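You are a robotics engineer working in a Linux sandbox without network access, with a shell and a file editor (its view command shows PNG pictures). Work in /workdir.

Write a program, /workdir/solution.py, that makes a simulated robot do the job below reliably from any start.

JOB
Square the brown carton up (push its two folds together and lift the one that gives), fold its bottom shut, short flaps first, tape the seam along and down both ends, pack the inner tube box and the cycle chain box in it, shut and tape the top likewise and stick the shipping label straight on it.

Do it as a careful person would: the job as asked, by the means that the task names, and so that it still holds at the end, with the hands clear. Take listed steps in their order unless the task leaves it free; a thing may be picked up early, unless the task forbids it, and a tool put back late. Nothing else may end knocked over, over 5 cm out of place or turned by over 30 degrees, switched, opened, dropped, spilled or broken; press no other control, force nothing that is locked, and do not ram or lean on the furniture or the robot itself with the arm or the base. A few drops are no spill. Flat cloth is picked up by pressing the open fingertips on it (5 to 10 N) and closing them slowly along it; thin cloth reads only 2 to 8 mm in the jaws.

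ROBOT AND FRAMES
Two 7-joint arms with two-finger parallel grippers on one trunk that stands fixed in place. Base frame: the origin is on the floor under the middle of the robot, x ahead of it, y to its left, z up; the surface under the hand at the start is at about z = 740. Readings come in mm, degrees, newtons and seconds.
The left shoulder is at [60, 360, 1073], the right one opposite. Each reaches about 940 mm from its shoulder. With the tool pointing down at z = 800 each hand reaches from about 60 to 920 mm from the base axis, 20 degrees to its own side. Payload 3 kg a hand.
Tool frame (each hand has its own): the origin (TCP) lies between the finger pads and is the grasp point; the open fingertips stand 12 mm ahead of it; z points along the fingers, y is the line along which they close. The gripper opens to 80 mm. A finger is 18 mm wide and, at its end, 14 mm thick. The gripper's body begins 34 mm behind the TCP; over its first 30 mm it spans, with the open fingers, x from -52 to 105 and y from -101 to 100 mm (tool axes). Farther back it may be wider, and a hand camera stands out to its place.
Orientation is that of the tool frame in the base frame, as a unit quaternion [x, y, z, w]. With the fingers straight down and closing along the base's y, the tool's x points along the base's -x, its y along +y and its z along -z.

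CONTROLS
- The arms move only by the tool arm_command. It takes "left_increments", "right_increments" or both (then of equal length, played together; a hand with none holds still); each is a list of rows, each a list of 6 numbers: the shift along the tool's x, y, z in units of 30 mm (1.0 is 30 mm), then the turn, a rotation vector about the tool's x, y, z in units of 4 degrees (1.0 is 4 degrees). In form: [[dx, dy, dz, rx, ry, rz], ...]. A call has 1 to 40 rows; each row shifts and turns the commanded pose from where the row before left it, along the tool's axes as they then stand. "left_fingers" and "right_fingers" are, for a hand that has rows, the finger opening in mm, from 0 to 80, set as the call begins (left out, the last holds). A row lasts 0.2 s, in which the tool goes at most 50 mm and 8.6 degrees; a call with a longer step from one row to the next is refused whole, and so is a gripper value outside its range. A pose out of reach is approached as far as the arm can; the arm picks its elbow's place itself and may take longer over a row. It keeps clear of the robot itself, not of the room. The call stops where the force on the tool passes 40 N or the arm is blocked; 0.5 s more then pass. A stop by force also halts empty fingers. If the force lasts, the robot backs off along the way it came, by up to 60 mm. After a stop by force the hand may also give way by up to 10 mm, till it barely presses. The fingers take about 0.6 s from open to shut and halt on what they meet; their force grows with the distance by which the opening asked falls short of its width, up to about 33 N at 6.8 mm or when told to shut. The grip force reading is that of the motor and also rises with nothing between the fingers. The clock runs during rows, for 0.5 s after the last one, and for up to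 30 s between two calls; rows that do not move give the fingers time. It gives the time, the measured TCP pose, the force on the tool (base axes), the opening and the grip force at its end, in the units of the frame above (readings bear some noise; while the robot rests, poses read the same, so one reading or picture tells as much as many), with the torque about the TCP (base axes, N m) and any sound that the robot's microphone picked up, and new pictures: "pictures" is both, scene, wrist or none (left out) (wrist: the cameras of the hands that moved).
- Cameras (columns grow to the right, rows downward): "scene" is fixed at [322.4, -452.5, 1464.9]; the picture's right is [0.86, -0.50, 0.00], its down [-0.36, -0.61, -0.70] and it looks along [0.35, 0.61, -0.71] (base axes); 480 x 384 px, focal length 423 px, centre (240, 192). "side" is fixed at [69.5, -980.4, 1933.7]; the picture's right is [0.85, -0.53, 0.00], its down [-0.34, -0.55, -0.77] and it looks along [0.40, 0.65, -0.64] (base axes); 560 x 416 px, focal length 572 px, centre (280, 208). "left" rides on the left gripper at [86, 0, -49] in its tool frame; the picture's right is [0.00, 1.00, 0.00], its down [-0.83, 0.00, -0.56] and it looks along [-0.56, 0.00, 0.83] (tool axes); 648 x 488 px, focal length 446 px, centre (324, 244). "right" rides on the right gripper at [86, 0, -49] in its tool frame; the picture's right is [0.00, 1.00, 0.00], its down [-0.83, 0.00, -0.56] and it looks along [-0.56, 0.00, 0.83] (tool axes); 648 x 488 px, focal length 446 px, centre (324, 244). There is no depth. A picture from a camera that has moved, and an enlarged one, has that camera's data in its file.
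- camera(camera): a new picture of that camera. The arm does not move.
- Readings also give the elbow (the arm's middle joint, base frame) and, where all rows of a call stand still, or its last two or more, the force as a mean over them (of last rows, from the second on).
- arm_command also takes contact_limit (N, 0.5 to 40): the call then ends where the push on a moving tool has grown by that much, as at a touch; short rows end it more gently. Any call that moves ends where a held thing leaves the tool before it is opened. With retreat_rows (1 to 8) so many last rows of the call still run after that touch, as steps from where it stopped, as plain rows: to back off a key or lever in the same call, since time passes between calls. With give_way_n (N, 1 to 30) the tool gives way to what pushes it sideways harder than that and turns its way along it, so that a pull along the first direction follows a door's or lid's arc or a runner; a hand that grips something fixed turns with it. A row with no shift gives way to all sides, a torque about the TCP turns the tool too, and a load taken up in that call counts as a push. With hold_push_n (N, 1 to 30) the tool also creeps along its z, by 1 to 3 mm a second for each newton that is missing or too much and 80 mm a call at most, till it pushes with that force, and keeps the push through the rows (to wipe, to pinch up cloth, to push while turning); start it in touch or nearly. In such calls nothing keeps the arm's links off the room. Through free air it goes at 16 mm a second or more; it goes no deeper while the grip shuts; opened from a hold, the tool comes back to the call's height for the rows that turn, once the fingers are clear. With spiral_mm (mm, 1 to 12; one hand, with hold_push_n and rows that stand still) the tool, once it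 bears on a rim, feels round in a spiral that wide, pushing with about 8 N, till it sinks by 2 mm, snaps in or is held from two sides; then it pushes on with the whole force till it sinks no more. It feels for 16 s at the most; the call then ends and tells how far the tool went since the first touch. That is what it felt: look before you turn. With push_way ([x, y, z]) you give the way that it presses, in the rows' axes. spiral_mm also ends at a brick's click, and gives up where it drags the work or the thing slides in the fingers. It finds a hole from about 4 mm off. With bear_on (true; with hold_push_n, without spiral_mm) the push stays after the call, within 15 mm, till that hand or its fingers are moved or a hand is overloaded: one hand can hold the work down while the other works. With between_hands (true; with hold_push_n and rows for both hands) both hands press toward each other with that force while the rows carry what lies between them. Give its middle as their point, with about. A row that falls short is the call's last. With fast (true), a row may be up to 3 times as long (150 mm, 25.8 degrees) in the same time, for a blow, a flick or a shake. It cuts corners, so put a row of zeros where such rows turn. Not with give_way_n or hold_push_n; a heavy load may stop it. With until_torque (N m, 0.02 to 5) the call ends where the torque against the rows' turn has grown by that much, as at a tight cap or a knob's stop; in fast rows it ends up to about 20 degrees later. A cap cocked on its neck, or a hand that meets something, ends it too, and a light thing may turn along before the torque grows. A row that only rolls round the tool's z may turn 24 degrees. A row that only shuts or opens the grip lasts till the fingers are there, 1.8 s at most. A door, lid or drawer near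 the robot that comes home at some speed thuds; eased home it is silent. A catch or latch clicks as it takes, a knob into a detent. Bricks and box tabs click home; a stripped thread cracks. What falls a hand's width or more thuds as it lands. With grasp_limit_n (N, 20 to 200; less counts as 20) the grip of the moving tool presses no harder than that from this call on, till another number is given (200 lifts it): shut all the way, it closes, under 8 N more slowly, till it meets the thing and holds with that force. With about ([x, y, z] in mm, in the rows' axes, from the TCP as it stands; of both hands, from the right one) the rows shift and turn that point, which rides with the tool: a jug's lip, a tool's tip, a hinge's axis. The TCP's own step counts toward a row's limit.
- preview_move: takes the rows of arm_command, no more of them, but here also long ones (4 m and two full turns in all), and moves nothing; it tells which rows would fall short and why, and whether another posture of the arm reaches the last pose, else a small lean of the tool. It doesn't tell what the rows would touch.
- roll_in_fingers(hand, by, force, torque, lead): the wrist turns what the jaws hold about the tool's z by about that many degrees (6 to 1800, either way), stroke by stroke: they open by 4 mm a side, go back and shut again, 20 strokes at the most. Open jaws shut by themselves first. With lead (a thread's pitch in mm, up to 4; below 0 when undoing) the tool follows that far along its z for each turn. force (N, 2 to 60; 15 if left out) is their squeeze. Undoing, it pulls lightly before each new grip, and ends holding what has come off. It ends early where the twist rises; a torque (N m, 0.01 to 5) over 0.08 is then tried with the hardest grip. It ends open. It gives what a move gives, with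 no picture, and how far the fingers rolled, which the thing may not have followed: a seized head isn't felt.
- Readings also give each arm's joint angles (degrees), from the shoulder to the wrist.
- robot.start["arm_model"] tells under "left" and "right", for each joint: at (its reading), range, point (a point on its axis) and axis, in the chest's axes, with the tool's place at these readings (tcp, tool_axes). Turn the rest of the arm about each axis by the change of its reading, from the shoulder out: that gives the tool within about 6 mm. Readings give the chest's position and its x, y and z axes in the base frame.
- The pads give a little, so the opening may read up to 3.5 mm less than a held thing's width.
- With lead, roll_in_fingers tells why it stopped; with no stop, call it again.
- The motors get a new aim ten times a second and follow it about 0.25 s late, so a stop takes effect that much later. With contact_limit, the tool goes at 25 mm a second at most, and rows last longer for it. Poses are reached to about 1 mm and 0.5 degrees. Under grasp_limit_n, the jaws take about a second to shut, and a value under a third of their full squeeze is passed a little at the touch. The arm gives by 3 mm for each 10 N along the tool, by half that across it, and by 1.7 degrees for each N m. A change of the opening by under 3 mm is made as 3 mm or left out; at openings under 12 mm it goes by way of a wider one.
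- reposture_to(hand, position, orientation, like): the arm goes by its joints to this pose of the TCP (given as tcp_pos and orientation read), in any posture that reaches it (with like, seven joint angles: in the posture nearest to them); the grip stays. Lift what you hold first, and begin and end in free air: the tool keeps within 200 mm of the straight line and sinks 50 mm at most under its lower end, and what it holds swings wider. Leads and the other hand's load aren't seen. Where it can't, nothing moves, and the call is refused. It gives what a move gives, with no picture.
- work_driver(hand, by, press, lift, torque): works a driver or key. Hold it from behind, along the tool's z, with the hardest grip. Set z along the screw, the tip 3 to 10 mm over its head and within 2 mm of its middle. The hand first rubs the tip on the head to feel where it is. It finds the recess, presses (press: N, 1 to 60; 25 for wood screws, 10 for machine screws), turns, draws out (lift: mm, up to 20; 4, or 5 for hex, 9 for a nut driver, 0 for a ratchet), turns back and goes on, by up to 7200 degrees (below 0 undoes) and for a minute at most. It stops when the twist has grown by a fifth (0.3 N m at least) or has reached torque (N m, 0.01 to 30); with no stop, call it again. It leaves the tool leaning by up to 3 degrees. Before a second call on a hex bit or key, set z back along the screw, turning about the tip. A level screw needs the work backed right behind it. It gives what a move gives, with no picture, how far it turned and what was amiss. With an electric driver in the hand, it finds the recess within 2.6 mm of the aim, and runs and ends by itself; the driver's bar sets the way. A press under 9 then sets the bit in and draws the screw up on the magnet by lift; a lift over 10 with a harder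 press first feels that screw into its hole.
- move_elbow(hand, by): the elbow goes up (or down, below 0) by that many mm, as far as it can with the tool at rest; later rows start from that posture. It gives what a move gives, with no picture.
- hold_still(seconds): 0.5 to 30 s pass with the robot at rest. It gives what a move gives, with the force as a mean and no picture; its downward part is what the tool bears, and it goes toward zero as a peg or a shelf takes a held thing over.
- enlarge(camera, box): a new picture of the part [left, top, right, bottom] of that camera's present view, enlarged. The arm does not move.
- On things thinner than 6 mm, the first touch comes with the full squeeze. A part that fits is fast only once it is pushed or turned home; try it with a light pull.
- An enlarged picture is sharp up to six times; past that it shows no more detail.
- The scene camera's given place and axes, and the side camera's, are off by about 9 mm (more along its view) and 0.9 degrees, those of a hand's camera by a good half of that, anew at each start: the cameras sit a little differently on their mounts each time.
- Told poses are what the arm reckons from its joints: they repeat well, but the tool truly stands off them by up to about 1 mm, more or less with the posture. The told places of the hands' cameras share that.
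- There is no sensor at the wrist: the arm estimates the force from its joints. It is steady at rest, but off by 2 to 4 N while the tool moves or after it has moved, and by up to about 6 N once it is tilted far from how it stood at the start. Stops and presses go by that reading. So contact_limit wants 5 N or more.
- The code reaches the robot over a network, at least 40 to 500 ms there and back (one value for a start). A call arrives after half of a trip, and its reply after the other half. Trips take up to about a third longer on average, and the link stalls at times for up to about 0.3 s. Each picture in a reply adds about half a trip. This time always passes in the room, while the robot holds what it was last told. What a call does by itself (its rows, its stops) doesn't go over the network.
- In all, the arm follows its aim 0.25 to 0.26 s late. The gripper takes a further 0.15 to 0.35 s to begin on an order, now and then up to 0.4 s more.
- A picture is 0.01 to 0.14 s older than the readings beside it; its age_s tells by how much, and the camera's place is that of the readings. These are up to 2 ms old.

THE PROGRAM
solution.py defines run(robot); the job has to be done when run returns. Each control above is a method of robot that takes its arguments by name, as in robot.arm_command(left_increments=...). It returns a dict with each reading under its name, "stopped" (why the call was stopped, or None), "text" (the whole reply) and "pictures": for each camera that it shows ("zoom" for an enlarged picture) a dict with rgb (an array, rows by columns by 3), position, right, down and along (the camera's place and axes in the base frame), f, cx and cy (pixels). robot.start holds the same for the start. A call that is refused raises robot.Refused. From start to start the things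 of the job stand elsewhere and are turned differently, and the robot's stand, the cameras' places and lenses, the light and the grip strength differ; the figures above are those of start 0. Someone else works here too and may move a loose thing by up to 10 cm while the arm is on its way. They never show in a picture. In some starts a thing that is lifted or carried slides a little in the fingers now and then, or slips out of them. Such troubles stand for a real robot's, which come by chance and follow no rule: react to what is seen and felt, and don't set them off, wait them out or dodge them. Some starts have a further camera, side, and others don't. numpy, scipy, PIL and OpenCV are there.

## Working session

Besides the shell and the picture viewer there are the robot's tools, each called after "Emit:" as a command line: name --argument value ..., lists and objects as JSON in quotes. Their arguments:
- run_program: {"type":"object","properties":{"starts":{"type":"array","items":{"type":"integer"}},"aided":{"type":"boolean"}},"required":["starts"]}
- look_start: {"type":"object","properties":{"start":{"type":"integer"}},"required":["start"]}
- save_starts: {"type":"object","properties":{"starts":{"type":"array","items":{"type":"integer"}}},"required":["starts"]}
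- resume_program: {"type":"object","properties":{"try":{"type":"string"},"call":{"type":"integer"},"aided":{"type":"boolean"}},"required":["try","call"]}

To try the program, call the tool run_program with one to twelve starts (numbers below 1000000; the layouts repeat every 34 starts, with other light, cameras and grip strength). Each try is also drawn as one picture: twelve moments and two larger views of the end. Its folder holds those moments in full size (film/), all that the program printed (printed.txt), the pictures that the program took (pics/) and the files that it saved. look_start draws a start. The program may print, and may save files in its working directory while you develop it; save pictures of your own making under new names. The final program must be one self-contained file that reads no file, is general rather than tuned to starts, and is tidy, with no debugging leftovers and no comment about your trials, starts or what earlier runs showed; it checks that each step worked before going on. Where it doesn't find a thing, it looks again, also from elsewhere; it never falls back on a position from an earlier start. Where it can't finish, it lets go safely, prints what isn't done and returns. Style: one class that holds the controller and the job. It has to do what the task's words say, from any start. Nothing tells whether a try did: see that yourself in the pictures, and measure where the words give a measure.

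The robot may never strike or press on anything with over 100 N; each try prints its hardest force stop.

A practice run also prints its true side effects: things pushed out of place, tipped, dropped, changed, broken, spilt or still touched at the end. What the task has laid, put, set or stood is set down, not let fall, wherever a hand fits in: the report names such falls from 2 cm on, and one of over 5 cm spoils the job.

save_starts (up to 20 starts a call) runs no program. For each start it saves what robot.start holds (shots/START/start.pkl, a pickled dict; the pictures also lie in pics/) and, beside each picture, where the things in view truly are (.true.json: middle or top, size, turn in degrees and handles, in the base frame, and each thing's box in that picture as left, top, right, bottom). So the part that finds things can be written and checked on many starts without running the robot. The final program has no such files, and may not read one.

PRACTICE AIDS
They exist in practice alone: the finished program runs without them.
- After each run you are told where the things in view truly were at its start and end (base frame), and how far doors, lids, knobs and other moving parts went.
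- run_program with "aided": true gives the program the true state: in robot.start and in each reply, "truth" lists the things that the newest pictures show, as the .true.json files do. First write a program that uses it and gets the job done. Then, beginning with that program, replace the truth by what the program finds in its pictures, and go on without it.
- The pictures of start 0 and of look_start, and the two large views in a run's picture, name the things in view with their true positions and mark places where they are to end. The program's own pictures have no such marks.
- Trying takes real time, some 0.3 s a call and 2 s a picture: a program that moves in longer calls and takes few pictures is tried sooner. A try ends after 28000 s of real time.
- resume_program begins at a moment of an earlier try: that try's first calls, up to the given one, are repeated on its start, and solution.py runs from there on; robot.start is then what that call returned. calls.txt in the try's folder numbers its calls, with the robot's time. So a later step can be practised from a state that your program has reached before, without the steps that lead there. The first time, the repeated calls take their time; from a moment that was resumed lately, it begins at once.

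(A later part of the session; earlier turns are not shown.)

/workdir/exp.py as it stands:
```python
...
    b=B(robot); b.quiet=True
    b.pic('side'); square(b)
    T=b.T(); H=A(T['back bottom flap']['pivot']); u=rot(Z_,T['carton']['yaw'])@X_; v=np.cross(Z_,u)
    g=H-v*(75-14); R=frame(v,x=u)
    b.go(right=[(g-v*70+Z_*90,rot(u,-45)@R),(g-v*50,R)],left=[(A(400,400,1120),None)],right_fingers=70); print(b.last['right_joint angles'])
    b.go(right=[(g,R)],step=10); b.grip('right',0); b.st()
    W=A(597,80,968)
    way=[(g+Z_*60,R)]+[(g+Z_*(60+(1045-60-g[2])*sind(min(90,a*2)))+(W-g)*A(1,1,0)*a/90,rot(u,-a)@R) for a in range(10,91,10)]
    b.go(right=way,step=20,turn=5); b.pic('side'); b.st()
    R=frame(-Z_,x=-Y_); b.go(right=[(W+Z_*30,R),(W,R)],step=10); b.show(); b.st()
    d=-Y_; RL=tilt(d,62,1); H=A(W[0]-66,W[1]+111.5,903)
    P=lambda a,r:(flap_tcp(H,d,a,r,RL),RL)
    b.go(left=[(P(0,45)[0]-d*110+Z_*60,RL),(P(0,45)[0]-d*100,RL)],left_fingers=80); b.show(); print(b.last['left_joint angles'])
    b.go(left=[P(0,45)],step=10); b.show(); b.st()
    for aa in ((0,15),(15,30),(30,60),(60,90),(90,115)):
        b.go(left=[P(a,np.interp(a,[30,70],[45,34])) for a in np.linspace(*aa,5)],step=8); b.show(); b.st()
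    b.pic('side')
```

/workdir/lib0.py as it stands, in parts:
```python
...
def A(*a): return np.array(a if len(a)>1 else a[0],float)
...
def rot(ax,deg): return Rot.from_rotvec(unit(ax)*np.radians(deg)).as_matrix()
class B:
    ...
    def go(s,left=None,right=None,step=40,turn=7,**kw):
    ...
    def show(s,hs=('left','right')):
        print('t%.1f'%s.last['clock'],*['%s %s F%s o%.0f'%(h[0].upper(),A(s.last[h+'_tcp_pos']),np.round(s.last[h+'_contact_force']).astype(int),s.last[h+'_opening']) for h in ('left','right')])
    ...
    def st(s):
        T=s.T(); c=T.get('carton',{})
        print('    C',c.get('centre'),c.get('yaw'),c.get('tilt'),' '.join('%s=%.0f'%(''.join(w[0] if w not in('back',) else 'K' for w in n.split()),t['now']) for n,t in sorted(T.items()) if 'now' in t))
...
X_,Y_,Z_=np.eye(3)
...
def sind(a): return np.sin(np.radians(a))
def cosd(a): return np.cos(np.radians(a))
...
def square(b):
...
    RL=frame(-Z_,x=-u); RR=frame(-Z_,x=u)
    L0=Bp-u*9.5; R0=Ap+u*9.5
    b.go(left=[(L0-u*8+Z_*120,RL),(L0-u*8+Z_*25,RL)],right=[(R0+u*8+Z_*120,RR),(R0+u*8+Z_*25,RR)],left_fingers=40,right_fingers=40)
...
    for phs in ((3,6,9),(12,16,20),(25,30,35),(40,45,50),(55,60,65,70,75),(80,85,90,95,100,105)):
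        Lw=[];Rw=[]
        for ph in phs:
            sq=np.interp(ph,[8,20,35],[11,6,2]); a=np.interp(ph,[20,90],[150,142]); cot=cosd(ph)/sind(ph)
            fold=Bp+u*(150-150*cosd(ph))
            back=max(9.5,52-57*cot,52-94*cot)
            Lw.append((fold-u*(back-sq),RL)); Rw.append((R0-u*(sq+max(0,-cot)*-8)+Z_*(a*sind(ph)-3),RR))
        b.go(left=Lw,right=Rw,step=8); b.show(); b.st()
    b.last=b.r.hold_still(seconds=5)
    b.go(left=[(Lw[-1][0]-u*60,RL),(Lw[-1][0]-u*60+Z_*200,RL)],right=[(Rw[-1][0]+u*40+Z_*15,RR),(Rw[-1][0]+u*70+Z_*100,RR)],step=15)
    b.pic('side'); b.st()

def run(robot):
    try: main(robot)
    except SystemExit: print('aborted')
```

Emit:
run_program --starts '[9]' --aided true

```text
start 9: the program ran to its end; ended at 19 s after 10 calls; force stops 1, the hardest at 43 N; side effects: spares carton right is still touched; spares carton left is still touched; picture: runs/024_start9/film.png
truly, at the start (base frame, mm): brown carton middle [578.0, 195.0, 742.0], turned -90.0 degrees; inner tube box middle [561.0, 505.0, 764.0], turned -116.0 degrees; brown carton inside top [538.0, 195.0, 818.0], turned -90.0 degrees; cycle chain box middle [463.0, 425.0, 756.0], turned -95.0 degrees; shipping label middle [683.0, 435.0, 815.0], turned -90.0 degrees; brown carton back bottom flap middle [494.0, 45.0, 751.0], turned to 0.0 degrees (shut 90.0, open 0.0); brown carton back wall middle [578.0, 45.0, 751.0], turned to 178.0 degrees (shut 90.0, open 0.0); brown carton front bottom flap middle [494.0, 195.0, 742.0], turned to 0.0 degrees (shut 90.0, open 0.0); brown carton left bottom flap middle [498.0, 230.0, 748.0], turned to 0.0 degrees (shut 90.0, open 0.0); brown carton left wall middle [578.0, 230.0, 748.0], turned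 to 2.0 degrees (shut 90.0, open 0.0); brown carton back top flap middle [662.0, 45.0, 751.0], turned to 0.0 degrees (shut 90.0, open 0.0); brown carton front top flap middle [662.0, 195.0, 742.0], turned to 0.0 degrees (shut 90.0, open 0.0); red tape gun middle [602.0, -183.0, 769.0], turned 5.0 degrees; brown carton left top flap middle [658.0, 230.0, 748.0], turned to 0.0 degrees (shut 90.0, open 0.0)
truly, at the end (base frame, mm): brown carton middle [582.0, 65.0, 743.0], turned -90.0 degrees; inner tube box middle [561.0, 505.0, 764.0], turned -116.0 degrees; cycle chain box middle [463.0, 425.0, 756.0], turned -95.0 degrees; shipping label middle [683.0, 435.0, 815.0], turned -90.0 degrees; brown carton left wall middle [583.0, 162.0, 818.0], turned to 78.5 degrees (shut 90.0, open 0.0); brown carton right wall middle [581.0, -61.0, 819.0], turned to 78.5 degrees (shut 90.0, open 0.0); brown carton left bottom flap middle [503.0, 163.0, 818.0], turned to 0.0 degrees (shut 90.0, open 0.0); brown carton left top flap middle [663.0, 162.0, 818.0], turned to 0.0 degrees (shut 90.0, open 0.0); brown carton right top flap middle [661.0, -62.0, 819.0], turned to -0.0 degrees (shut 90.0, open 0.0); brown carton right bottom flap middle [501.0, -61.0, 819.0], turned to -0.0 degrees (shut 90.0, open 0.0); brown carton back wall middle [582.0, 36.0, 894.0], turned to 101.5 degrees (shut 90.0, open 0.0); brown carton back top flap middle [666.0, 36.0, 894.0], turned to 0.0 degrees (shut 90.0, open 0.0); brown carton back bottom flap middle [498.0, 37.0, 894.0], turned to 0.0 degrees (shut 90.0, open 0.0); red tape gun middle [602.0, -183.0, 769.0], turned 5.0 degrees; brown carton front bottom flap middle [498.0, 65.0, 743.0], turned to 0.0 degrees (shut 90.0, open 0.0);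 brown carton front top flap middle [666.0, 64.0, 743.0], turned to 0.0 degrees (shut 90.0, open 0.0)
truly, parts that move: brown carton back bottom flap turns from 90 (shut) to 0 (open) degrees: 0 at the start, 0 to 0 on the way, 0 at the end; brown carton back wall turns from 90 (shut) to 0 (open) degrees: 178 at the start, 101.5 to 178 on the way, 101.5 at the end; brown carton front bottom flap turns from 90 (shut) to 0 (open) degrees: 0 at the start, 0 to 0 on the way, 0 at the end; brown carton left bottom flap turns from 90 (shut) to 0 (open) degrees: 0 at the start, 0 to 0 on the way, 0 at the end; brown carton left wall turns from 90 (shut) to 0 (open) degrees: 2 at the start, 2 to 78.5 on the way, 78.5 at the end; brown carton back top flap turns from 90 (shut) to 0 (open) degrees: 0 at the start, 0 to 0 on the way, 0 at the end; brown carton front top flap turns from 90 (shut) to 0 (open) degrees: 0 at the start, 0 to 0 on the way, 0 at the end; brown carton left top flap turns from 90 (shut) to 0 (open) degrees: 0 at the start, 0 to 0 on the way, 0 at the end
t7.1 L [578.2 312.3 755.5] F[ 1 22  4] o40 R [579.5 -74.4 754.8] F[  0 -22   1] o40
t8.5 L [578.1 310.6 754.9] F[ 1 22  3] o40 R [579.3 -74.3 774.1] F[  0 -21   0] o40
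    C [578.0, 192.0, 742.0] -90.0 0 Kbf=0 Ktf=0 Kw=171 fbf=0 ftf=0 lbf=0 ltf=0 lw=9
t10.4 L [578.  304.4 754.7] F[ 1 12  3] o40 R [578.9 -74.2 803.8] F[  2 -15   1] o40
    C [578.0, 185.0, 742.0] -90.0 0 Kbf=0 Ktf=0 Kw=159 fbf=0 ftf=0 lbf=0 ltf=0 lw=21
t12.3 L [577.6 287.  754.4] F[1 7 0] o40 R [578.5 -75.7 836.8] F[ 0 -5 -1] o40
    C [578.0, 167.0, 742.0] -90.0 0 Kbf=0 Ktf=0 Kw=145 fbf=0 ftf=0 lbf=0 ltf=0 lw=35
t14.4 L [577.  261.9 754.1] F[ 1 11 -1] o40 R [579.1 -76.1 865.6] F[ 1 -6  2] o40
    C [578.0, 141.0, 742.0] -90.0 0 Kbf=0 Ktf=0 Kw=130 fbf=0 ftf=0 lbf=0 ltf=0 lw=50
t16.2 L [580.2 235.9 761. ] F[ 0 20 14] o40 R [578.4 -80.3 889.3] F[  2 -14  -1] o40
    C [580.0, 106.0, 743.0] -90.0 1 Kbf=0 Ktf=0 Kw=116 fbf=0 ftf=0 lbf=0 ltf=0 lw=64
STOP stopped in row 7 (left hand): the force on the tool passed its limit at 43 N (the readings
t18.4 L [582.9 211.  764.4] F[1 4 5] o40 R [581.4 -87.8 896.5] F[ 1 -5 -4] o40
    C [582.0, 65.0, 743.0] -90.0 1 Kbf=0 Ktf=0 Kw=102 ftf=0 lbf=0 ltf=0 lw=78 rbf=-0 rtf=-0 rw=78
aborted
```

```bash
cd /workdir
python3 - <<'E'
s=open('lib0.py').read()
a=s.index("            sq=np.interp(ph"); e=s.index("        b.go(left=Lw")
s=s[:a]+"""            sq=np.interp(ph,[8,20,35,50],[11,6,2,0]); a=np.interp(ph,[65,85],[146,136]); sn,cs=sind(ph),cosd(ph)
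            fold=Bp+u*(150-150*cs)
            if ph<=51: L=fold-u*(9.5-sq)
            else: L=fold+u*(70*cs+1*sn-52+min(0,cs/sn)*37)+Z_*(70*(sn-sind(51)))
            Lw.append((L,RL)); Rw.append((R0+u*(2*sn-sq-min(0,cs)*14)+Z_*(a*sn),RR))
"""+s[e:]
open('lib0.py','w').write(s)
E
cat lib0.py exp.py > solution.py
```

```text
(no output)
```

Emit:
run_program --starts '[9]' --aided true

```text
start 9: the program ran to its end; ended at 35 s after 15 calls; force stops 1, the hardest at 49 N; side effects: none; picture: runs/025_start9/film.png
truly, at the start (base frame, mm): brown carton middle [578.0, 195.0, 742.0], turned -90.0 degrees; inner tube box middle [561.0, 505.0, 764.0], turned -116.0 degrees; brown carton inside top [538.0, 195.0, 818.0], turned -90.0 degrees; cycle chain box middle [463.0, 425.0, 756.0], turned -95.0 degrees; shipping label middle [683.0, 435.0, 815.0], turned -90.0 degrees; brown carton back bottom flap middle [494.0, 45.0, 751.0], turned to 0.0 degrees (shut 90.0, open 0.0); brown carton back wall middle [578.0, 45.0, 751.0], turned to 178.0 degrees (shut 90.0, open 0.0); brown carton front bottom flap middle [494.0, 195.0, 742.0], turned to 0.0 degrees (shut 90.0, open 0.0); brown carton left bottom flap middle [498.0, 230.0, 748.0], turned to 0.0 degrees (shut 90.0, open 0.0); brown carton left wall middle [578.0, 230.0, 748.0], turned to 2.0 degrees (shut 90.0, open 0.0); brown carton back top flap middle [662.0, 45.0, 751.0], turned to 0.0 degrees (shut 90.0, open 0.0); brown carton front top flap middle [662.0, 195.0, 742.0], turned to 0.0 degrees (shut 90.0, open 0.0); red tape gun middle [602.0, -183.0, 769.0], turned 5.0 degrees; brown carton left top flap middle [658.0, 230.0, 748.0], turned to 0.0 degrees (shut 90.0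, open 0.0)
truly, at the end (base frame, mm): brown carton middle [576.0, 109.0, 742.0], turned -90.0 degrees; inner tube box middle [561.0, 505.0, 764.0], turned -116.0 degrees; brown carton inside top [537.0, 109.0, 818.0], turned -90.0 degrees; cycle chain box middle [463.0, 425.0, 756.0], turned -95.0 degrees; shipping label middle [683.0, 435.0, 815.0], turned -90.0 degrees; brown carton back bottom flap middle [493.0, -25.0, 813.0], turned to 0.0 degrees (shut 90.0, open 0.0); brown carton right bottom flap middle [497.0, -69.0, 775.0], turned to -0.0 degrees (shut 90.0, open 0.0); brown carton back wall middle [577.0, -25.0, 813.0], turned to 153.5 degrees (shut 90.0, open 0.0); brown carton right wall middle [577.0, -69.0, 776.0], turned to 26.5 degrees (shut 90.0, open 0.0); brown carton front bottom flap middle [492.0, 109.0, 742.0], turned to 0.0 degrees (shut 90.0, open 0.0); brown carton left bottom flap middle [496.0, 153.0, 779.0], turned to -0.0 degrees (shut 90.0, open 0.0); brown carton back top flap middle [661.0, -25.0, 813.0], turned to 0.0 degrees (shut 90.0, open 0.0); brown carton left wall middle [576.0, 153.0, 779.0], turned to 26.5 degrees (shut 90.0, open 0.0); brown carton right top flap middle [657.0, -68.0, 775.0], turned to -0.0 degrees (shut 90.0, open 0.0); red tape gun middle [602.0, -183.0, 769.0], turned 5.0 degrees; brown carton front top flap middle [660.0, 110.0, 742.0], turned to 0.0 degrees (shut 90.0, open 0.0)
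truly, parts that move: brown carton back bottom flap turns from 90 (shut) to 0 (open) degrees: 0 at the start, 0 to 0 on the way, 0 at the end; brown carton back wall turns from 90 (shut) to 0 (open) degrees: 178 at the start, 105.8 to 178 on the way, 153.5 at the end; brown carton front bottom flap turns from 90 (shut) to 0 (open) degrees: 0 at the start, 0 to 0 on the way, 0 at the end; brown carton left bottom flap turns from 90 (shut) to 0 (open) degrees: 0 at the start, 0 to 0 on the way, -0 at the end; brown carton left wall turns from 90 (shut) to 0 (open) degrees: 2 at the start, 2 to 74.3 on the way, 26.5 at the end; brown carton back top flap turns from 90 (shut) to 0 (open) degrees: 0 at the start, 0 to 0 on the way, 0 at the end; brown carton front top flap turns from 90 (shut) to 0 (open) degrees: 0 at the start, 0 to 0 on the way, 0 at the end; brown carton left top flap turns from 90 (shut) to 0 (open) degrees: 0 at the start, 0 to 0 on the way, 0 at the end
t7.1 L [578.2 312.3 755.5] F[ 1 22  4] o40 R [579.5 -74.4 754.8] F[  0 -22   1] o40
t8.5 L [577.9 310.3 754.9] F[ 1 20  2] o40 R [579.5 -74.2 776.7] F[  0 -19   0] o40
    C [578.0, 192.0, 742.0] -90.0 0 Kbf=0 Ktf=0 Kw=170 fbf=0 ftf=0 lbf=0 ltf=0 lw=10
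t10.4 L [577.8 303.8 754.7] F[ 1 11  2] o40 R [578.8 -74.5 804.9] F[  2 -14   0] o40
    C [578.0, 185.0, 742.0] -90.0 0 Kbf=0 Ktf=0 Kw=159 fbf=0 ftf=0 lbf=0 ltf=0 lw=21
t12.4 L [577.5 286.3 754.4] F[2 6 1] o40 R [578.4 -76.4 838.2] F[ 0 -6 -1] o40
    C [578.0, 167.0, 742.0] -90.0 0 Kbf=0 Ktf=0 Kw=145 fbf=0 ftf=0 lbf=0 ltf=0 lw=35
t14.4 L [577.6 261.  754.4] F[ 1  4 -1] o40 R [578.2 -78.1 866.9] F[ 2 -3 -1] o40
    C [578.0, 140.0, 743.0] -90.0 0 Kbf=0 Ktf=0 Kw=131 fbf=0 ftf=0 lbf=0 ltf=0 lw=49
t16.4 L [578.8 230.  770.4] F[0 9 5] o40 R [579.2 -80.9 891.6] F[ 1 -9  0] o40
    C [579.0, 95.0, 742.0] -90.0 0 Kbf=0 Ktf=0 Kw=111 fbf=0 ftf=0 lbf=0 ltf=0 lw=69
OFF left 15 | left joints allow a turn about the tool's z of: [180.0, -230.0] right joints allow a turn about the tool's z of: [220.0, -180.0]
OFF right 14 | left joints allow a turn about the tool's z of: [180.0, -230.0] right joints allow a turn about the tool's z of: [220.0, -180.0]
t18.4 L [579.4 209.5 770.8] F[-1 36  5] o40 R [581.  -90.8 894.9] F[ -2 -28  18] o40
    C [580.0, 72.0, 742.0] -90.0 0 Kbf=0 Ktf=0 Kw=106 fbf=0 ftf=0 lbf=0 ltf=0 lw=74
    C [576.0, 109.0, 742.0] -90.0 0 Kbf=0 Ktf=0 Kw=154 fbf=0 ftf=0 lbf=-0 ltf=0 lw=26 rbf=-0 rtf=-0
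[52.8, 37.2, 11.1, 139.9, -118.5, 94.5, 84.0]
STOP stopped in row 5 (right hand): the force on the tool passed its limit at 49 N (the reading
t34.5 L [ 399.9  399.6 1120.1] F[1 0 0] o40 R [429.1 -23.3 810.2] F[ 0  4 -1] o70
    C [576.0, 109.0, 742.0] -90.0 0 Kbf=0 Ktf=0 Kw=154 fbf=0 ftf=0 lbf=-0 lw=26 rbf=-0 rtf=-0 rw=26
aborted
```

```bash
cd /workdir
python3 - <<'E'
s=open('lib0.py').read()
a=s.index("    for phs in ((3"); e=s.index("def run(robot)")
s=s[:a]+"""    def poses(ph):
        sq=np.interp(ph,[8,20,35,50,70],[11,6,2,1,3]); ps=min(ph,98); ta=ph-ps; sn,cs=sind(ps),cosd(ps); up=np.interp(ph,[50,70],[0,3])*Z_
        fold=Bp+u*(370-150*cs-220*cosd(ta))+Z_*220*sind(ta)
        Q=rot(np.cross(Z_,u),-max(0,ps-80))@RL
        if ph<=51: L=fold-u*(9.5-sq)
        else: L=fold+u*(70*cs+sq)+Z_*(70*(sn-sind(51))+45)-Q@A(-52,0,-45)
        return (L+up,Q),(R0+u*(2*sn-sq)+Z_*(146*sn)+up,RR)
    for phs in ((3,6,9,12,16,20),(25,30,35,40,45,50),(55,60,65,70,75),(80,85,90,95,100),(105,110,115,120),(125,130,135)):
        w=[poses(a) for a in phs]; b.go(left=[x[0] for x in w],right=[x[1] for x in w],step=8); b.show(); b.st()
    b.last=b.r.hold_still(seconds=5); b.pic('side')
    for phs in ((130,125,120,115,110),(105,100,95,90,85)):
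        w=[poses(a) for a in phs]; b.go(left=[x[0] for x in w],right=[x[1] for x in w],step=8); b.show(); b.st()
    l,r=w[-1][0][0],w[-1][1][0]
    b.go(left=[(l-u*40+Z_*20,RL),(l-u*60+Z_*200,RL)],right=[(r+u*60,RR),(r+u*80+Z_*100,RR)],step=15)
    b.pic('side'); b.st()
"""+s[e:]
open('lib0.py','w').write(s)
E
cat lib0.py exp.py > solution.py
```

```text
(no output)
```

Emit:
run_program --starts '[9]' --aided true

```text
start 9: the program ran to its end; ended at 75 s after 28 calls; force stops 1, the hardest at 44 N; side effects: spares carton left bottom is still touched; spares carton back bottom is still touched; picture: runs/026_start9/film.png
truly, at the start (base frame, mm): brown carton middle [578.0, 195.0, 742.0], turned -90.0 degrees; inner tube box middle [561.0, 505.0, 764.0], turned -116.0 degrees; brown carton inside top [538.0, 195.0, 818.0], turned -90.0 degrees; cycle chain box middle [463.0, 425.0, 756.0], turned -95.0 degrees; shipping label middle [683.0, 435.0, 815.0], turned -90.0 degrees; brown carton back bottom flap middle [494.0, 45.0, 751.0], turned to 0.0 degrees (shut 90.0, open 0.0); brown carton back wall middle [578.0, 45.0, 751.0], turned to 178.0 degrees (shut 90.0, open 0.0); brown carton front bottom flap middle [494.0, 195.0, 742.0], turned to 0.0 degrees (shut 90.0, open 0.0); brown carton left bottom flap middle [498.0, 230.0, 748.0], turned to 0.0 degrees (shut 90.0, open 0.0); brown carton left wall middle [578.0, 230.0, 748.0], turned to 2.0 degrees (shut 90.0, open 0.0); brown carton back top flap middle [662.0, 45.0, 751.0], turned to 0.0 degrees (shut 90.0, open 0.0); brown carton front top flap middle [662.0, 195.0, 742.0], turned to 0.0 degrees (shut 90.0, open 0.0); red tape gun middle [602.0, -183.0, 769.0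], turned 5.0 degrees; brown carton left top flap middle [658.0, 230.0, 748.0], turned to 0.0 degrees (shut 90.0, open 0.0)
truly, at the end (base frame, mm): brown carton middle [448.0, 58.0, 862.0], turned -91.0 degrees; inner tube box middle [561.0, 505.0, 764.0], turned -116.0 degrees; brown carton inside top [524.0, 57.0, 901.0], turned -91.0 degrees; cycle chain box middle [463.0, 425.0, 756.0], turned -95.0 degrees; shipping label middle [683.0, 435.0, 815.0], turned -90.0 degrees; brown carton left bottom flap middle [527.0, 159.0, 937.0], turned to 28.7 degrees (shut 90.0, open 0.0); brown carton back bottom flap middle [601.0, 73.0, 945.0], turned to -0.9 degrees (shut 90.0, open 0.0); brown carton left wall middle [525.0, 177.0, 861.0], turned to 96.5 degrees (shut 90.0, open 0.0); brown carton back wall middle [601.0, 73.0, 862.0], turned to 83.5 degrees (shut 90.0, open 0.0); brown carton front bottom flap middle [448.0, 58.0, 945.0], turned to 0.0 degrees (shut 90.0, open 0.0); brown carton right bottom flap middle [523.0, -46.0, 942.0], turned to 0.0 degrees (shut 90.0, open 0.0); brown carton left top flap middle [526.0, 177.0, 782.0], turned to 0.0 degrees (shut 90.0, open 0.0); brown carton right wall middle [523.0, -46.0, 862.0], turned to 96.5 degrees (shut 90.0, open 0.0); brown carton back top flap middle [600.0, 73.0, 778.0], turned to 1.2 degrees (shut 90.0, open 0.0); brown carton front top flap middle [448.0, 58.0, 778.0], turned to 0.2 degrees (shut 90.0, open 0.0); brown carton right top flap middle [523.0, -47.0, 782.0], turned to 0.0 degrees (shut 90.0, open 0.0)
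truly, parts that move: brown carton back bottom flap turns from 90 (shut) to 0 (open) degrees: 0 at the start, -2 to 0.3 on the way, -0.9 at the end; brown carton back wall turns from 90 (shut) to 0 (open) degrees: 178 at the start, 45 to 178 on the way, 83.5 at the end; brown carton front bottom flap turns from 90 (shut) to 0 (open) degrees: 0 at the start, 0 to 0 on the way, 0 at the end; brown carton left bottom flap turns from 90 (shut) to 0 (open) degrees: 0 at the start, 0 to 33.6 on the way, 28.7 at the end; brown carton left wall turns from 90 (shut) to 0 (open) degrees: 2 at the start, 2 to 135 on the way, 96.5 at the end; brown carton back top flap turns from 90 (shut) to 0 (open) degrees: 0 at the start, 0 to 1.4 on the way, 1.2 at the end; brown carton front top flap turns from 90 (shut) to 0 (open) degrees: 0 at the start, -0.1 to 0.4 on the way, 0.2 at the end; brown carton left top flap turns from 90 (shut) to 0 (open) degrees: 0 at the start, 0 to 0 on the way, 0 at the end
[ 0  5 -1] o40 R [579.  -77.1 902.9] F[ 1 -4  0] o40
    C [578.0, 14.0, 747.0] -90.0 2 Kbf=0 Ktf=0 Kw=76 fbf=-0 ftf=0 lbf=0 ltf=0 lw=104
t20.8 L [577.8 160.  841.1] F[0 0 0] o40 R [578.1 -75.  902.4] F[ 1 -4 -1] o40
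    C [577.0, 3.0, 783.0] -90.0 22 Kbf=0 Ktf=0 Kw=54 fbf=-0 ftf=0 lbf=0 ltf=0 lw=126
t23.4 L [578.2 134.2 892.2] F[1 9 1] o40 R [579.1 -78.6 904. ] F[ -2 -12   2] o40
    C [578.0, 0.0, 807.0] -90.0 37 Kbf=0 Ktf=0 Kw=45 fbf=-0 ftf=0 lbf=0 ltf=0 lw=135
t33.4 L [577.9 170.  804.4] F[1 0 2] o40 R [578.3 -74.6 902.5] F[ 0 -2 -2] o40
    C [577.0, 8.0, 766.0] -90.0 13 Kbf=0 Ktf=0 Kw=64 ftf=0 lbf=0 ltf=0 lw=116 rbf=0 rtf=0 rw=116
t36.6 L [578.1 205.8 769.1] F[ 0 -1  0] o40 R [578.2 -74.6 903.4] F[ 0 -1 -3] o40
    C [577.0, 7.0, 742.0] -90.0 0 Kbf=0 Ktf=0 Kw=76 ftf=0 lbf=0 ltf=0 lw=104 rbf=0 rtf=0 rw=104
    C [577.0, 7.0, 742.0] -90.0 0 Kbf=0 Ktf=0 Kw=98 lbf=0 ltf=0 lw=82 rbf=0 rtf=0 rw=82
[34.8, 24.8, 28.9, 146.0, -120.6, 94.3, 73.9]
    C [576.0, 7.0, 742.0] -90.0 0 Kbf=0 Ktf=0 Kw=98 fbf=0 ftf=0 lbf=0 ltf=0 lw=82 rbf=0 rtf=0 rw=82
    C [447.0, 100.0, 932.0] -90.0 87 Kbf=-2 Ktf=0 Kw=98 fbf=0 ftf=0 lbf=0 ltf=0 lw=82 rbf=0 rtf=0 rw=82
t58.1 L [ 400.   398.3 1119.3] F[ 0 -1  2] o40 R [597.2  79.1 968.7] F[ 2  0 -2] o3
    C [445.0, 100.0, 861.0] -90.0 90 Kbf=-0 Ktf=0 Kw=98 fbf=0 ftf=0 lbf=0 ltf=0 lw=82 rbf=0 rtf=0 rw=82
t64.5 L [530.7 304.8 946.9] F[-2  1  4] o80 R [597.2  79.  969.3] F[ 0 -2 -2] o3
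[11.7, 11.4, -25.1, 133.5, 66.4, 78.5, 34.7]
t67.3 L [530.8 205.5 948. ] F[0 2 4] o80 R [597.2  78.9 968.8] F[ 0 -2 -2] o3
    C [443.0, 79.0, 861.0] -90.0 90 Kbf=-0 Ktf=0 Kw=90 fbf=0 ftf=0 lbf=3 ltf=0 lw=90 rbf=0 rtf=0 rw=90
t69.1 L [531.2 194.7 950.3] F[-1  6  4] o80 R [597.3  77.6 968.4] F[ 0 -5 -3] o3
    C [444.0, 69.0, 862.0] -90.0 90 Kbf=-0 Ktf=0 Kw=86 fbf=0 ftf=0 lbf=12 ltf=0 lw=94 rbf=0 rtf=0 rw=94
t71.0 L [531.4 182.5 950.3] F[-1  6  5] o80 R [597.9  76.7 968.4] F[ 0 -7 -2] o3
    C [445.0, 60.0, 861.0] -90.0 90 Kbf=-0 Ktf=0 Kw=83 fbf=0 ftf=0 lbf=22 ltf=0 lw=97 rbf=0 rtf=0 rw=97
t72.8 L [533.1 172.4 943.8] F[-7 15 25] o80 R [599.8  74.5 968.5] F[ 5 -9 -3] o3
    C [445.0, 59.0, 861.0] -90.0 90 Kbf=-2 Ktf=0 Kw=84 fbf=0 ftf=0 lbf=34 ltf=0 lw=96 rbf=0 rtf=0 rw=96
STOP stopped in row 4 (left hand): the force on the tool passed its limit at 44 N (the readings
t74.4 L [535.  172.7 944.5] F[-3  2  9] o80 R [601.7  72.1 968.4] F[ 4 -4 -3] o3
    C [448.0, 58.0, 862.0] -91.0 90 Kbf=-1 Ktf=1 Kw=84 fbf=0 ftf=0 lbf=29 ltf=0 lw=96 rbf=0 rtf=0 rw=96
aborted
```

```bash
cd /workdir; echo ------; cat lib0.py; echo ------; cat exp.py
```

```text
------
import numpy as np, cv2, pickle
from scipy.spatial.transform import Rotation as Rot
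from PIL import Image
np.set_printoptions(precision=1, suppress=True, linewidth=160)
def A(*a): return np.array(a if len(a)>1 else a[0],float)
def unit(v): v=A(v); return v/np.linalg.norm(v)
def frame(z,y=None,x=None):
    z=unit(z)
    if y is not None:
        y=unit(A(y)-z*(z@A(y))); x=np.cross(y,z)
    else:
        x=unit(A(x)-z*(z@A(x))); y=np.cross(z,x)
    return np.column_stack([x,y,z])
def rot(ax,deg): return Rot.from_rotvec(unit(ax)*np.radians(deg)).as_matrix()
class B:
    def __init__(s,robot):
        s.r=robot; s.last=robot.start; s.n=0; s.cmd={h:s.pose(h) for h in ('left','right')}; s.quiet=False; s.abort=True
    def pose(s,h):
        return A(s.last[h+'_tcp_pos']),Rot.from_quat(s.last[h+'_orientation']).as_matrix()
    def rows(s,h,way,step=40,turn=7):
        p,R=s.cmd[h]; out=[]
        for q,Q in way:
            q=A(q); Q=R if Q is None else Q
            w=Rot.from_matrix(R.T@Q).as_rotvec()
            n=max(1,int(np.ceil(max(np.linalg.norm(q-p)/step,np.degrees(np.linalg.norm(w))/turn))))
            for i in range(n):
                Ri=R@Rot.from_rotvec(w*i/n).as_matrix()
                out.append(list(Ri.T@(q-p)/n/30)+list(np.degrees(w)/n/4))
            p,R=q,Q
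        s.cmd[h]=(p,R)
        return [[float(x) for x in r] for r in out]
    def go(s,left=None,right=None,step=40,turn=7,**kw):
        rows={h:s.rows(h,w,step,turn) for h,w in (('left',left),('right',right)) if w is not None}
        n=max(map(len,rows.values()))
        for h in rows: rows[h]+=[[0]*6]*(n-len(rows[h]))
        for i in range(0,n,40):
            s.last=s.r.arm_command(**{h+'_increments':rows[h][i:i+40] for h in rows},**kw)
            if s.last['stopped']:
                print('STOP',s.last['stopped'][:90]); s.cmd={h:s.pose(h) for h in ('left','right')}
                if not kw.get('contact_limit') and s.abort: s.show(); s.pic('side'); s.st(); raise SystemExit
                break
        for h in rows:
            e=np.linalg.norm(s.pose(h)[0]-s.cmd[h][0])
            if e>14 and 'hold_push_n' not in kw: print('OFF',h,round(e),'|',' '.join(l for l in s.last['text'].split('\n') if ':' not in l[:24] or 'short' in l)[:300])
        if not s.quiet: s.show(rows)
        return s.last
    def show(s,hs=('left','right')):
        print('t%.1f'%s.last['clock'],*['%s %s F%s o%.0f'%(h[0].upper(),A(s.last[h+'_tcp_pos']),np.round(s.last[h+'_contact_force']).astype(int),s.last[h+'_opening']) for h in ('left','right')])
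    def look(s,h,eye,at,up=(0,0,1)):
        al=unit(A(at)-A(eye)); right=unit(np.cross(al,A(up))); down=np.cross(al,right)
        C=np.column_stack([right,down,al]); T=np.column_stack([[0,1,0],[-.8278,0,-.5611],[-.5611,0,.8278]])
        R=C@T.T
        return A(eye)-R@A(86,0,-49),R
    def T(s):
        return {t['name'].replace('brown carton ','').replace('brown carton','carton'):t for t in s.last.get('truth',[])}
    def st(s):
        T=s.T(); c=T.get('carton',{})
        print('    C',c.get('centre'),c.get('yaw'),c.get('tilt'),' '.join('%s=%.0f'%(''.join(w[0] if w not in('back',) else 'K' for w in n.split()),t['now']) for n,t in sorted(T.items()) if 'now' in t))
def tilt(d,th,cam=1):
    "fingers lean th degrees from straight down toward horizontal direction d; cam=+1: camera on the upper side"
    d=unit(d); z=d*np.sin(np.radians(th))-A(0,0,1)*np.cos(np.radians(th))
    x=d*np.cos(np.radians(th))+A(0,0,1)*np.sin(np.radians(th))
    return frame(z,x=x*cam)

def _pic(s,cam):
    r=s.r.camera(camera=cam)
    if 'truth' in r: s.last=dict(s.last,truth=r['truth'])
    return r['pictures'][cam]
B.pic=_pic
X_,Y_,Z_=np.eye(3)
def gunpose(roller,beta,s=-X_,grip=(-179,-33,0)):
    "tool pose with the roller centre at roller, travel s, handle tilted back by beta"
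    h=-s*np.sin(np.radians(beta))+Z_*np.cos(np.radians(beta))
    R=frame(np.cross(s,Z_),x=h)
    return A(roller)-R@A(grip),R
def flap_tcp(H,d,th,r,R,half=14):
    "TCP so that closed fingertips (tool R) touch the outer face of a flap hinged at H, folding toward d, at angle th, radius r"
    t=np.radians(th); e=d*np.sin(t)+Z_*np.cos(t); n=d*np.cos(t)-Z_*np.sin(t)
    nl=R.T@n; sup=(half-4)*abs(nl[1])+5*abs(nl[0])+8*nl[2]+4
    return H+r*e-(2+sup)*n
def _box(s):
    T=s.T(); f,k,l,r=[A(T[n+' bottom flap']['pivot']) for n in ('front','back','left','right')]
    return f,k,l,r
B.hinges=_box

def sind(a): return np.sin(np.radians(a))
def cosd(a): return np.cos(np.radians(a))
def _grip(s,h,w,n=5): s.go(**{h:[s.cmd[h]]*n,h+'_fingers':w})
B.grip=_grip
def square(b):
    c=b.T()['carton']; u=rot(Z_,c['yaw'])@X_; Bp=A(c['centre'])-u*110; Bp[2]=754.5; Ap=Bp+u*370.3
    RL=frame(-Z_,x=-u); RR=frame(-Z_,x=u)
    L0=Bp-u*9.5; R0=Ap+u*9.5
    b.go(left=[(L0-u*8+Z_*120,RL),(L0-u*8+Z_*25,RL)],right=[(R0+u*8+Z_*120,RR),(R0+u*8+Z_*25,RR)],left_fingers=40,right_fingers=40)
    b.go(left=[(L0-u*8,RL),(L0+u*11,RL)],right=[(R0+u*8,RR),(R0-u*11,RR)],step=6); b.show()
    def poses(ph):
        sq=np.interp(ph,[8,20,35,50,70],[11,6,2,1,3]); ps=min(ph,98); ta=ph-ps; sn,cs=sind(ps),cosd(ps); up=np.interp(ph,[50,70],[0,3])*Z_
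        fold=Bp+u*(370-150*cs-220*cosd(ta))+Z_*220*sind(ta)
        Q=rot(np.cross(Z_,u),-max(0,ps-80))@RL
        if ph<=51: L=fold-u*(9.5-sq)
        else: L=fold+u*(70*cs+sq)+Z_*(70*(sn-sind(51))+45)-Q@A(-52,0,-45)
        return (L+up,Q),(R0+u*(2*sn-sq)+Z_*(146*sn)+up,RR)
    for phs in ((3,6,9,12,16,20),(25,30,35,40,45,50),(55,60,65,70,75),(80,85,90,95,100),(105,110,115,120),(125,130,135)):
        w=[poses(a) for a in phs]; b.go(left=[x[0] for x in w],right=[x[1] for x in w],step=8); b.show(); b.st()
    b.last=b.r.hold_still(seconds=5); b.pic('side')
    for phs in ((130,125,120,115,110),(105,100,95,90,85)):
        w=[poses(a) for a in phs]; b.go(left=[x[0] for x in w],right=[x[1] for x in w],step=8); b.show(); b.st()
    l,r=w[-1][0][0],w[-1][1][0]
    b.go(left=[(l-u*40+Z_*20,RL),(l-u*60+Z_*200,RL)],right=[(r+u*60,RR),(r+u*80+Z_*100,RR)],step=15)
    b.pic('side'); b.st()
def run(robot):
    try: main(robot)
    except SystemExit: print('aborted')
------
def main(robot):
    b=B(robot); b.quiet=True
    b.pic('side'); square(b)
    T=b.T(); H=A(T['back bottom flap']['pivot']); u=rot(Z_,T['carton']['yaw'])@X_; v=np.cross(Z_,u)
    g=H-v*(75-14); R=frame(v,x=u)
    b.go(right=[(g-v*70+Z_*90,rot(u,-45)@R),(g-v*50,R)],left=[(A(400,400,1120),None)],right_fingers=70); print(b.last['right_joint angles'])
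    b.go(right=[(g,R)],step=10); b.grip('right',0); b.st()
    W=A(597,80,968)
    way=[(g+Z_*60,R)]+[(g+Z_*(60+(1045-60-g[2])*sind(min(90,a*2)))+(W-g)*A(1,1,0)*a/90,rot(u,-a)@R) for a in range(10,91,10)]
    b.go(right=way,step=20,turn=5); b.pic('side'); b.st()
    R=frame(-Z_,x=-Y_); b.go(right=[(W+Z_*30,R),(W,R)],step=10); b.show(); b.st()
    d=-Y_; RL=tilt(d,62,1); H=A(W[0]-66,W[1]+111.5,903)
    P=lambda a,r:(flap_tcp(H,d,a,r,RL),RL)
    b.go(left=[(P(0,45)[0]-d*110+Z_*60,RL),(P(0,45)[0]-d*100,RL)],left_fingers=80); b.show(); print(b.last['left_joint angles'])
    b.go(left=[P(0,45)],step=10); b.show(); b.st()
    for aa in ((0,15),(15,30),(30,60),(60,90),(90,115)):
        b.go(left=[P(a,np.interp(a,[30,70],[45,34])) for a in np.linspace(*aa,5)],step=8); b.show(); b.st()
    b.pic('side')
```

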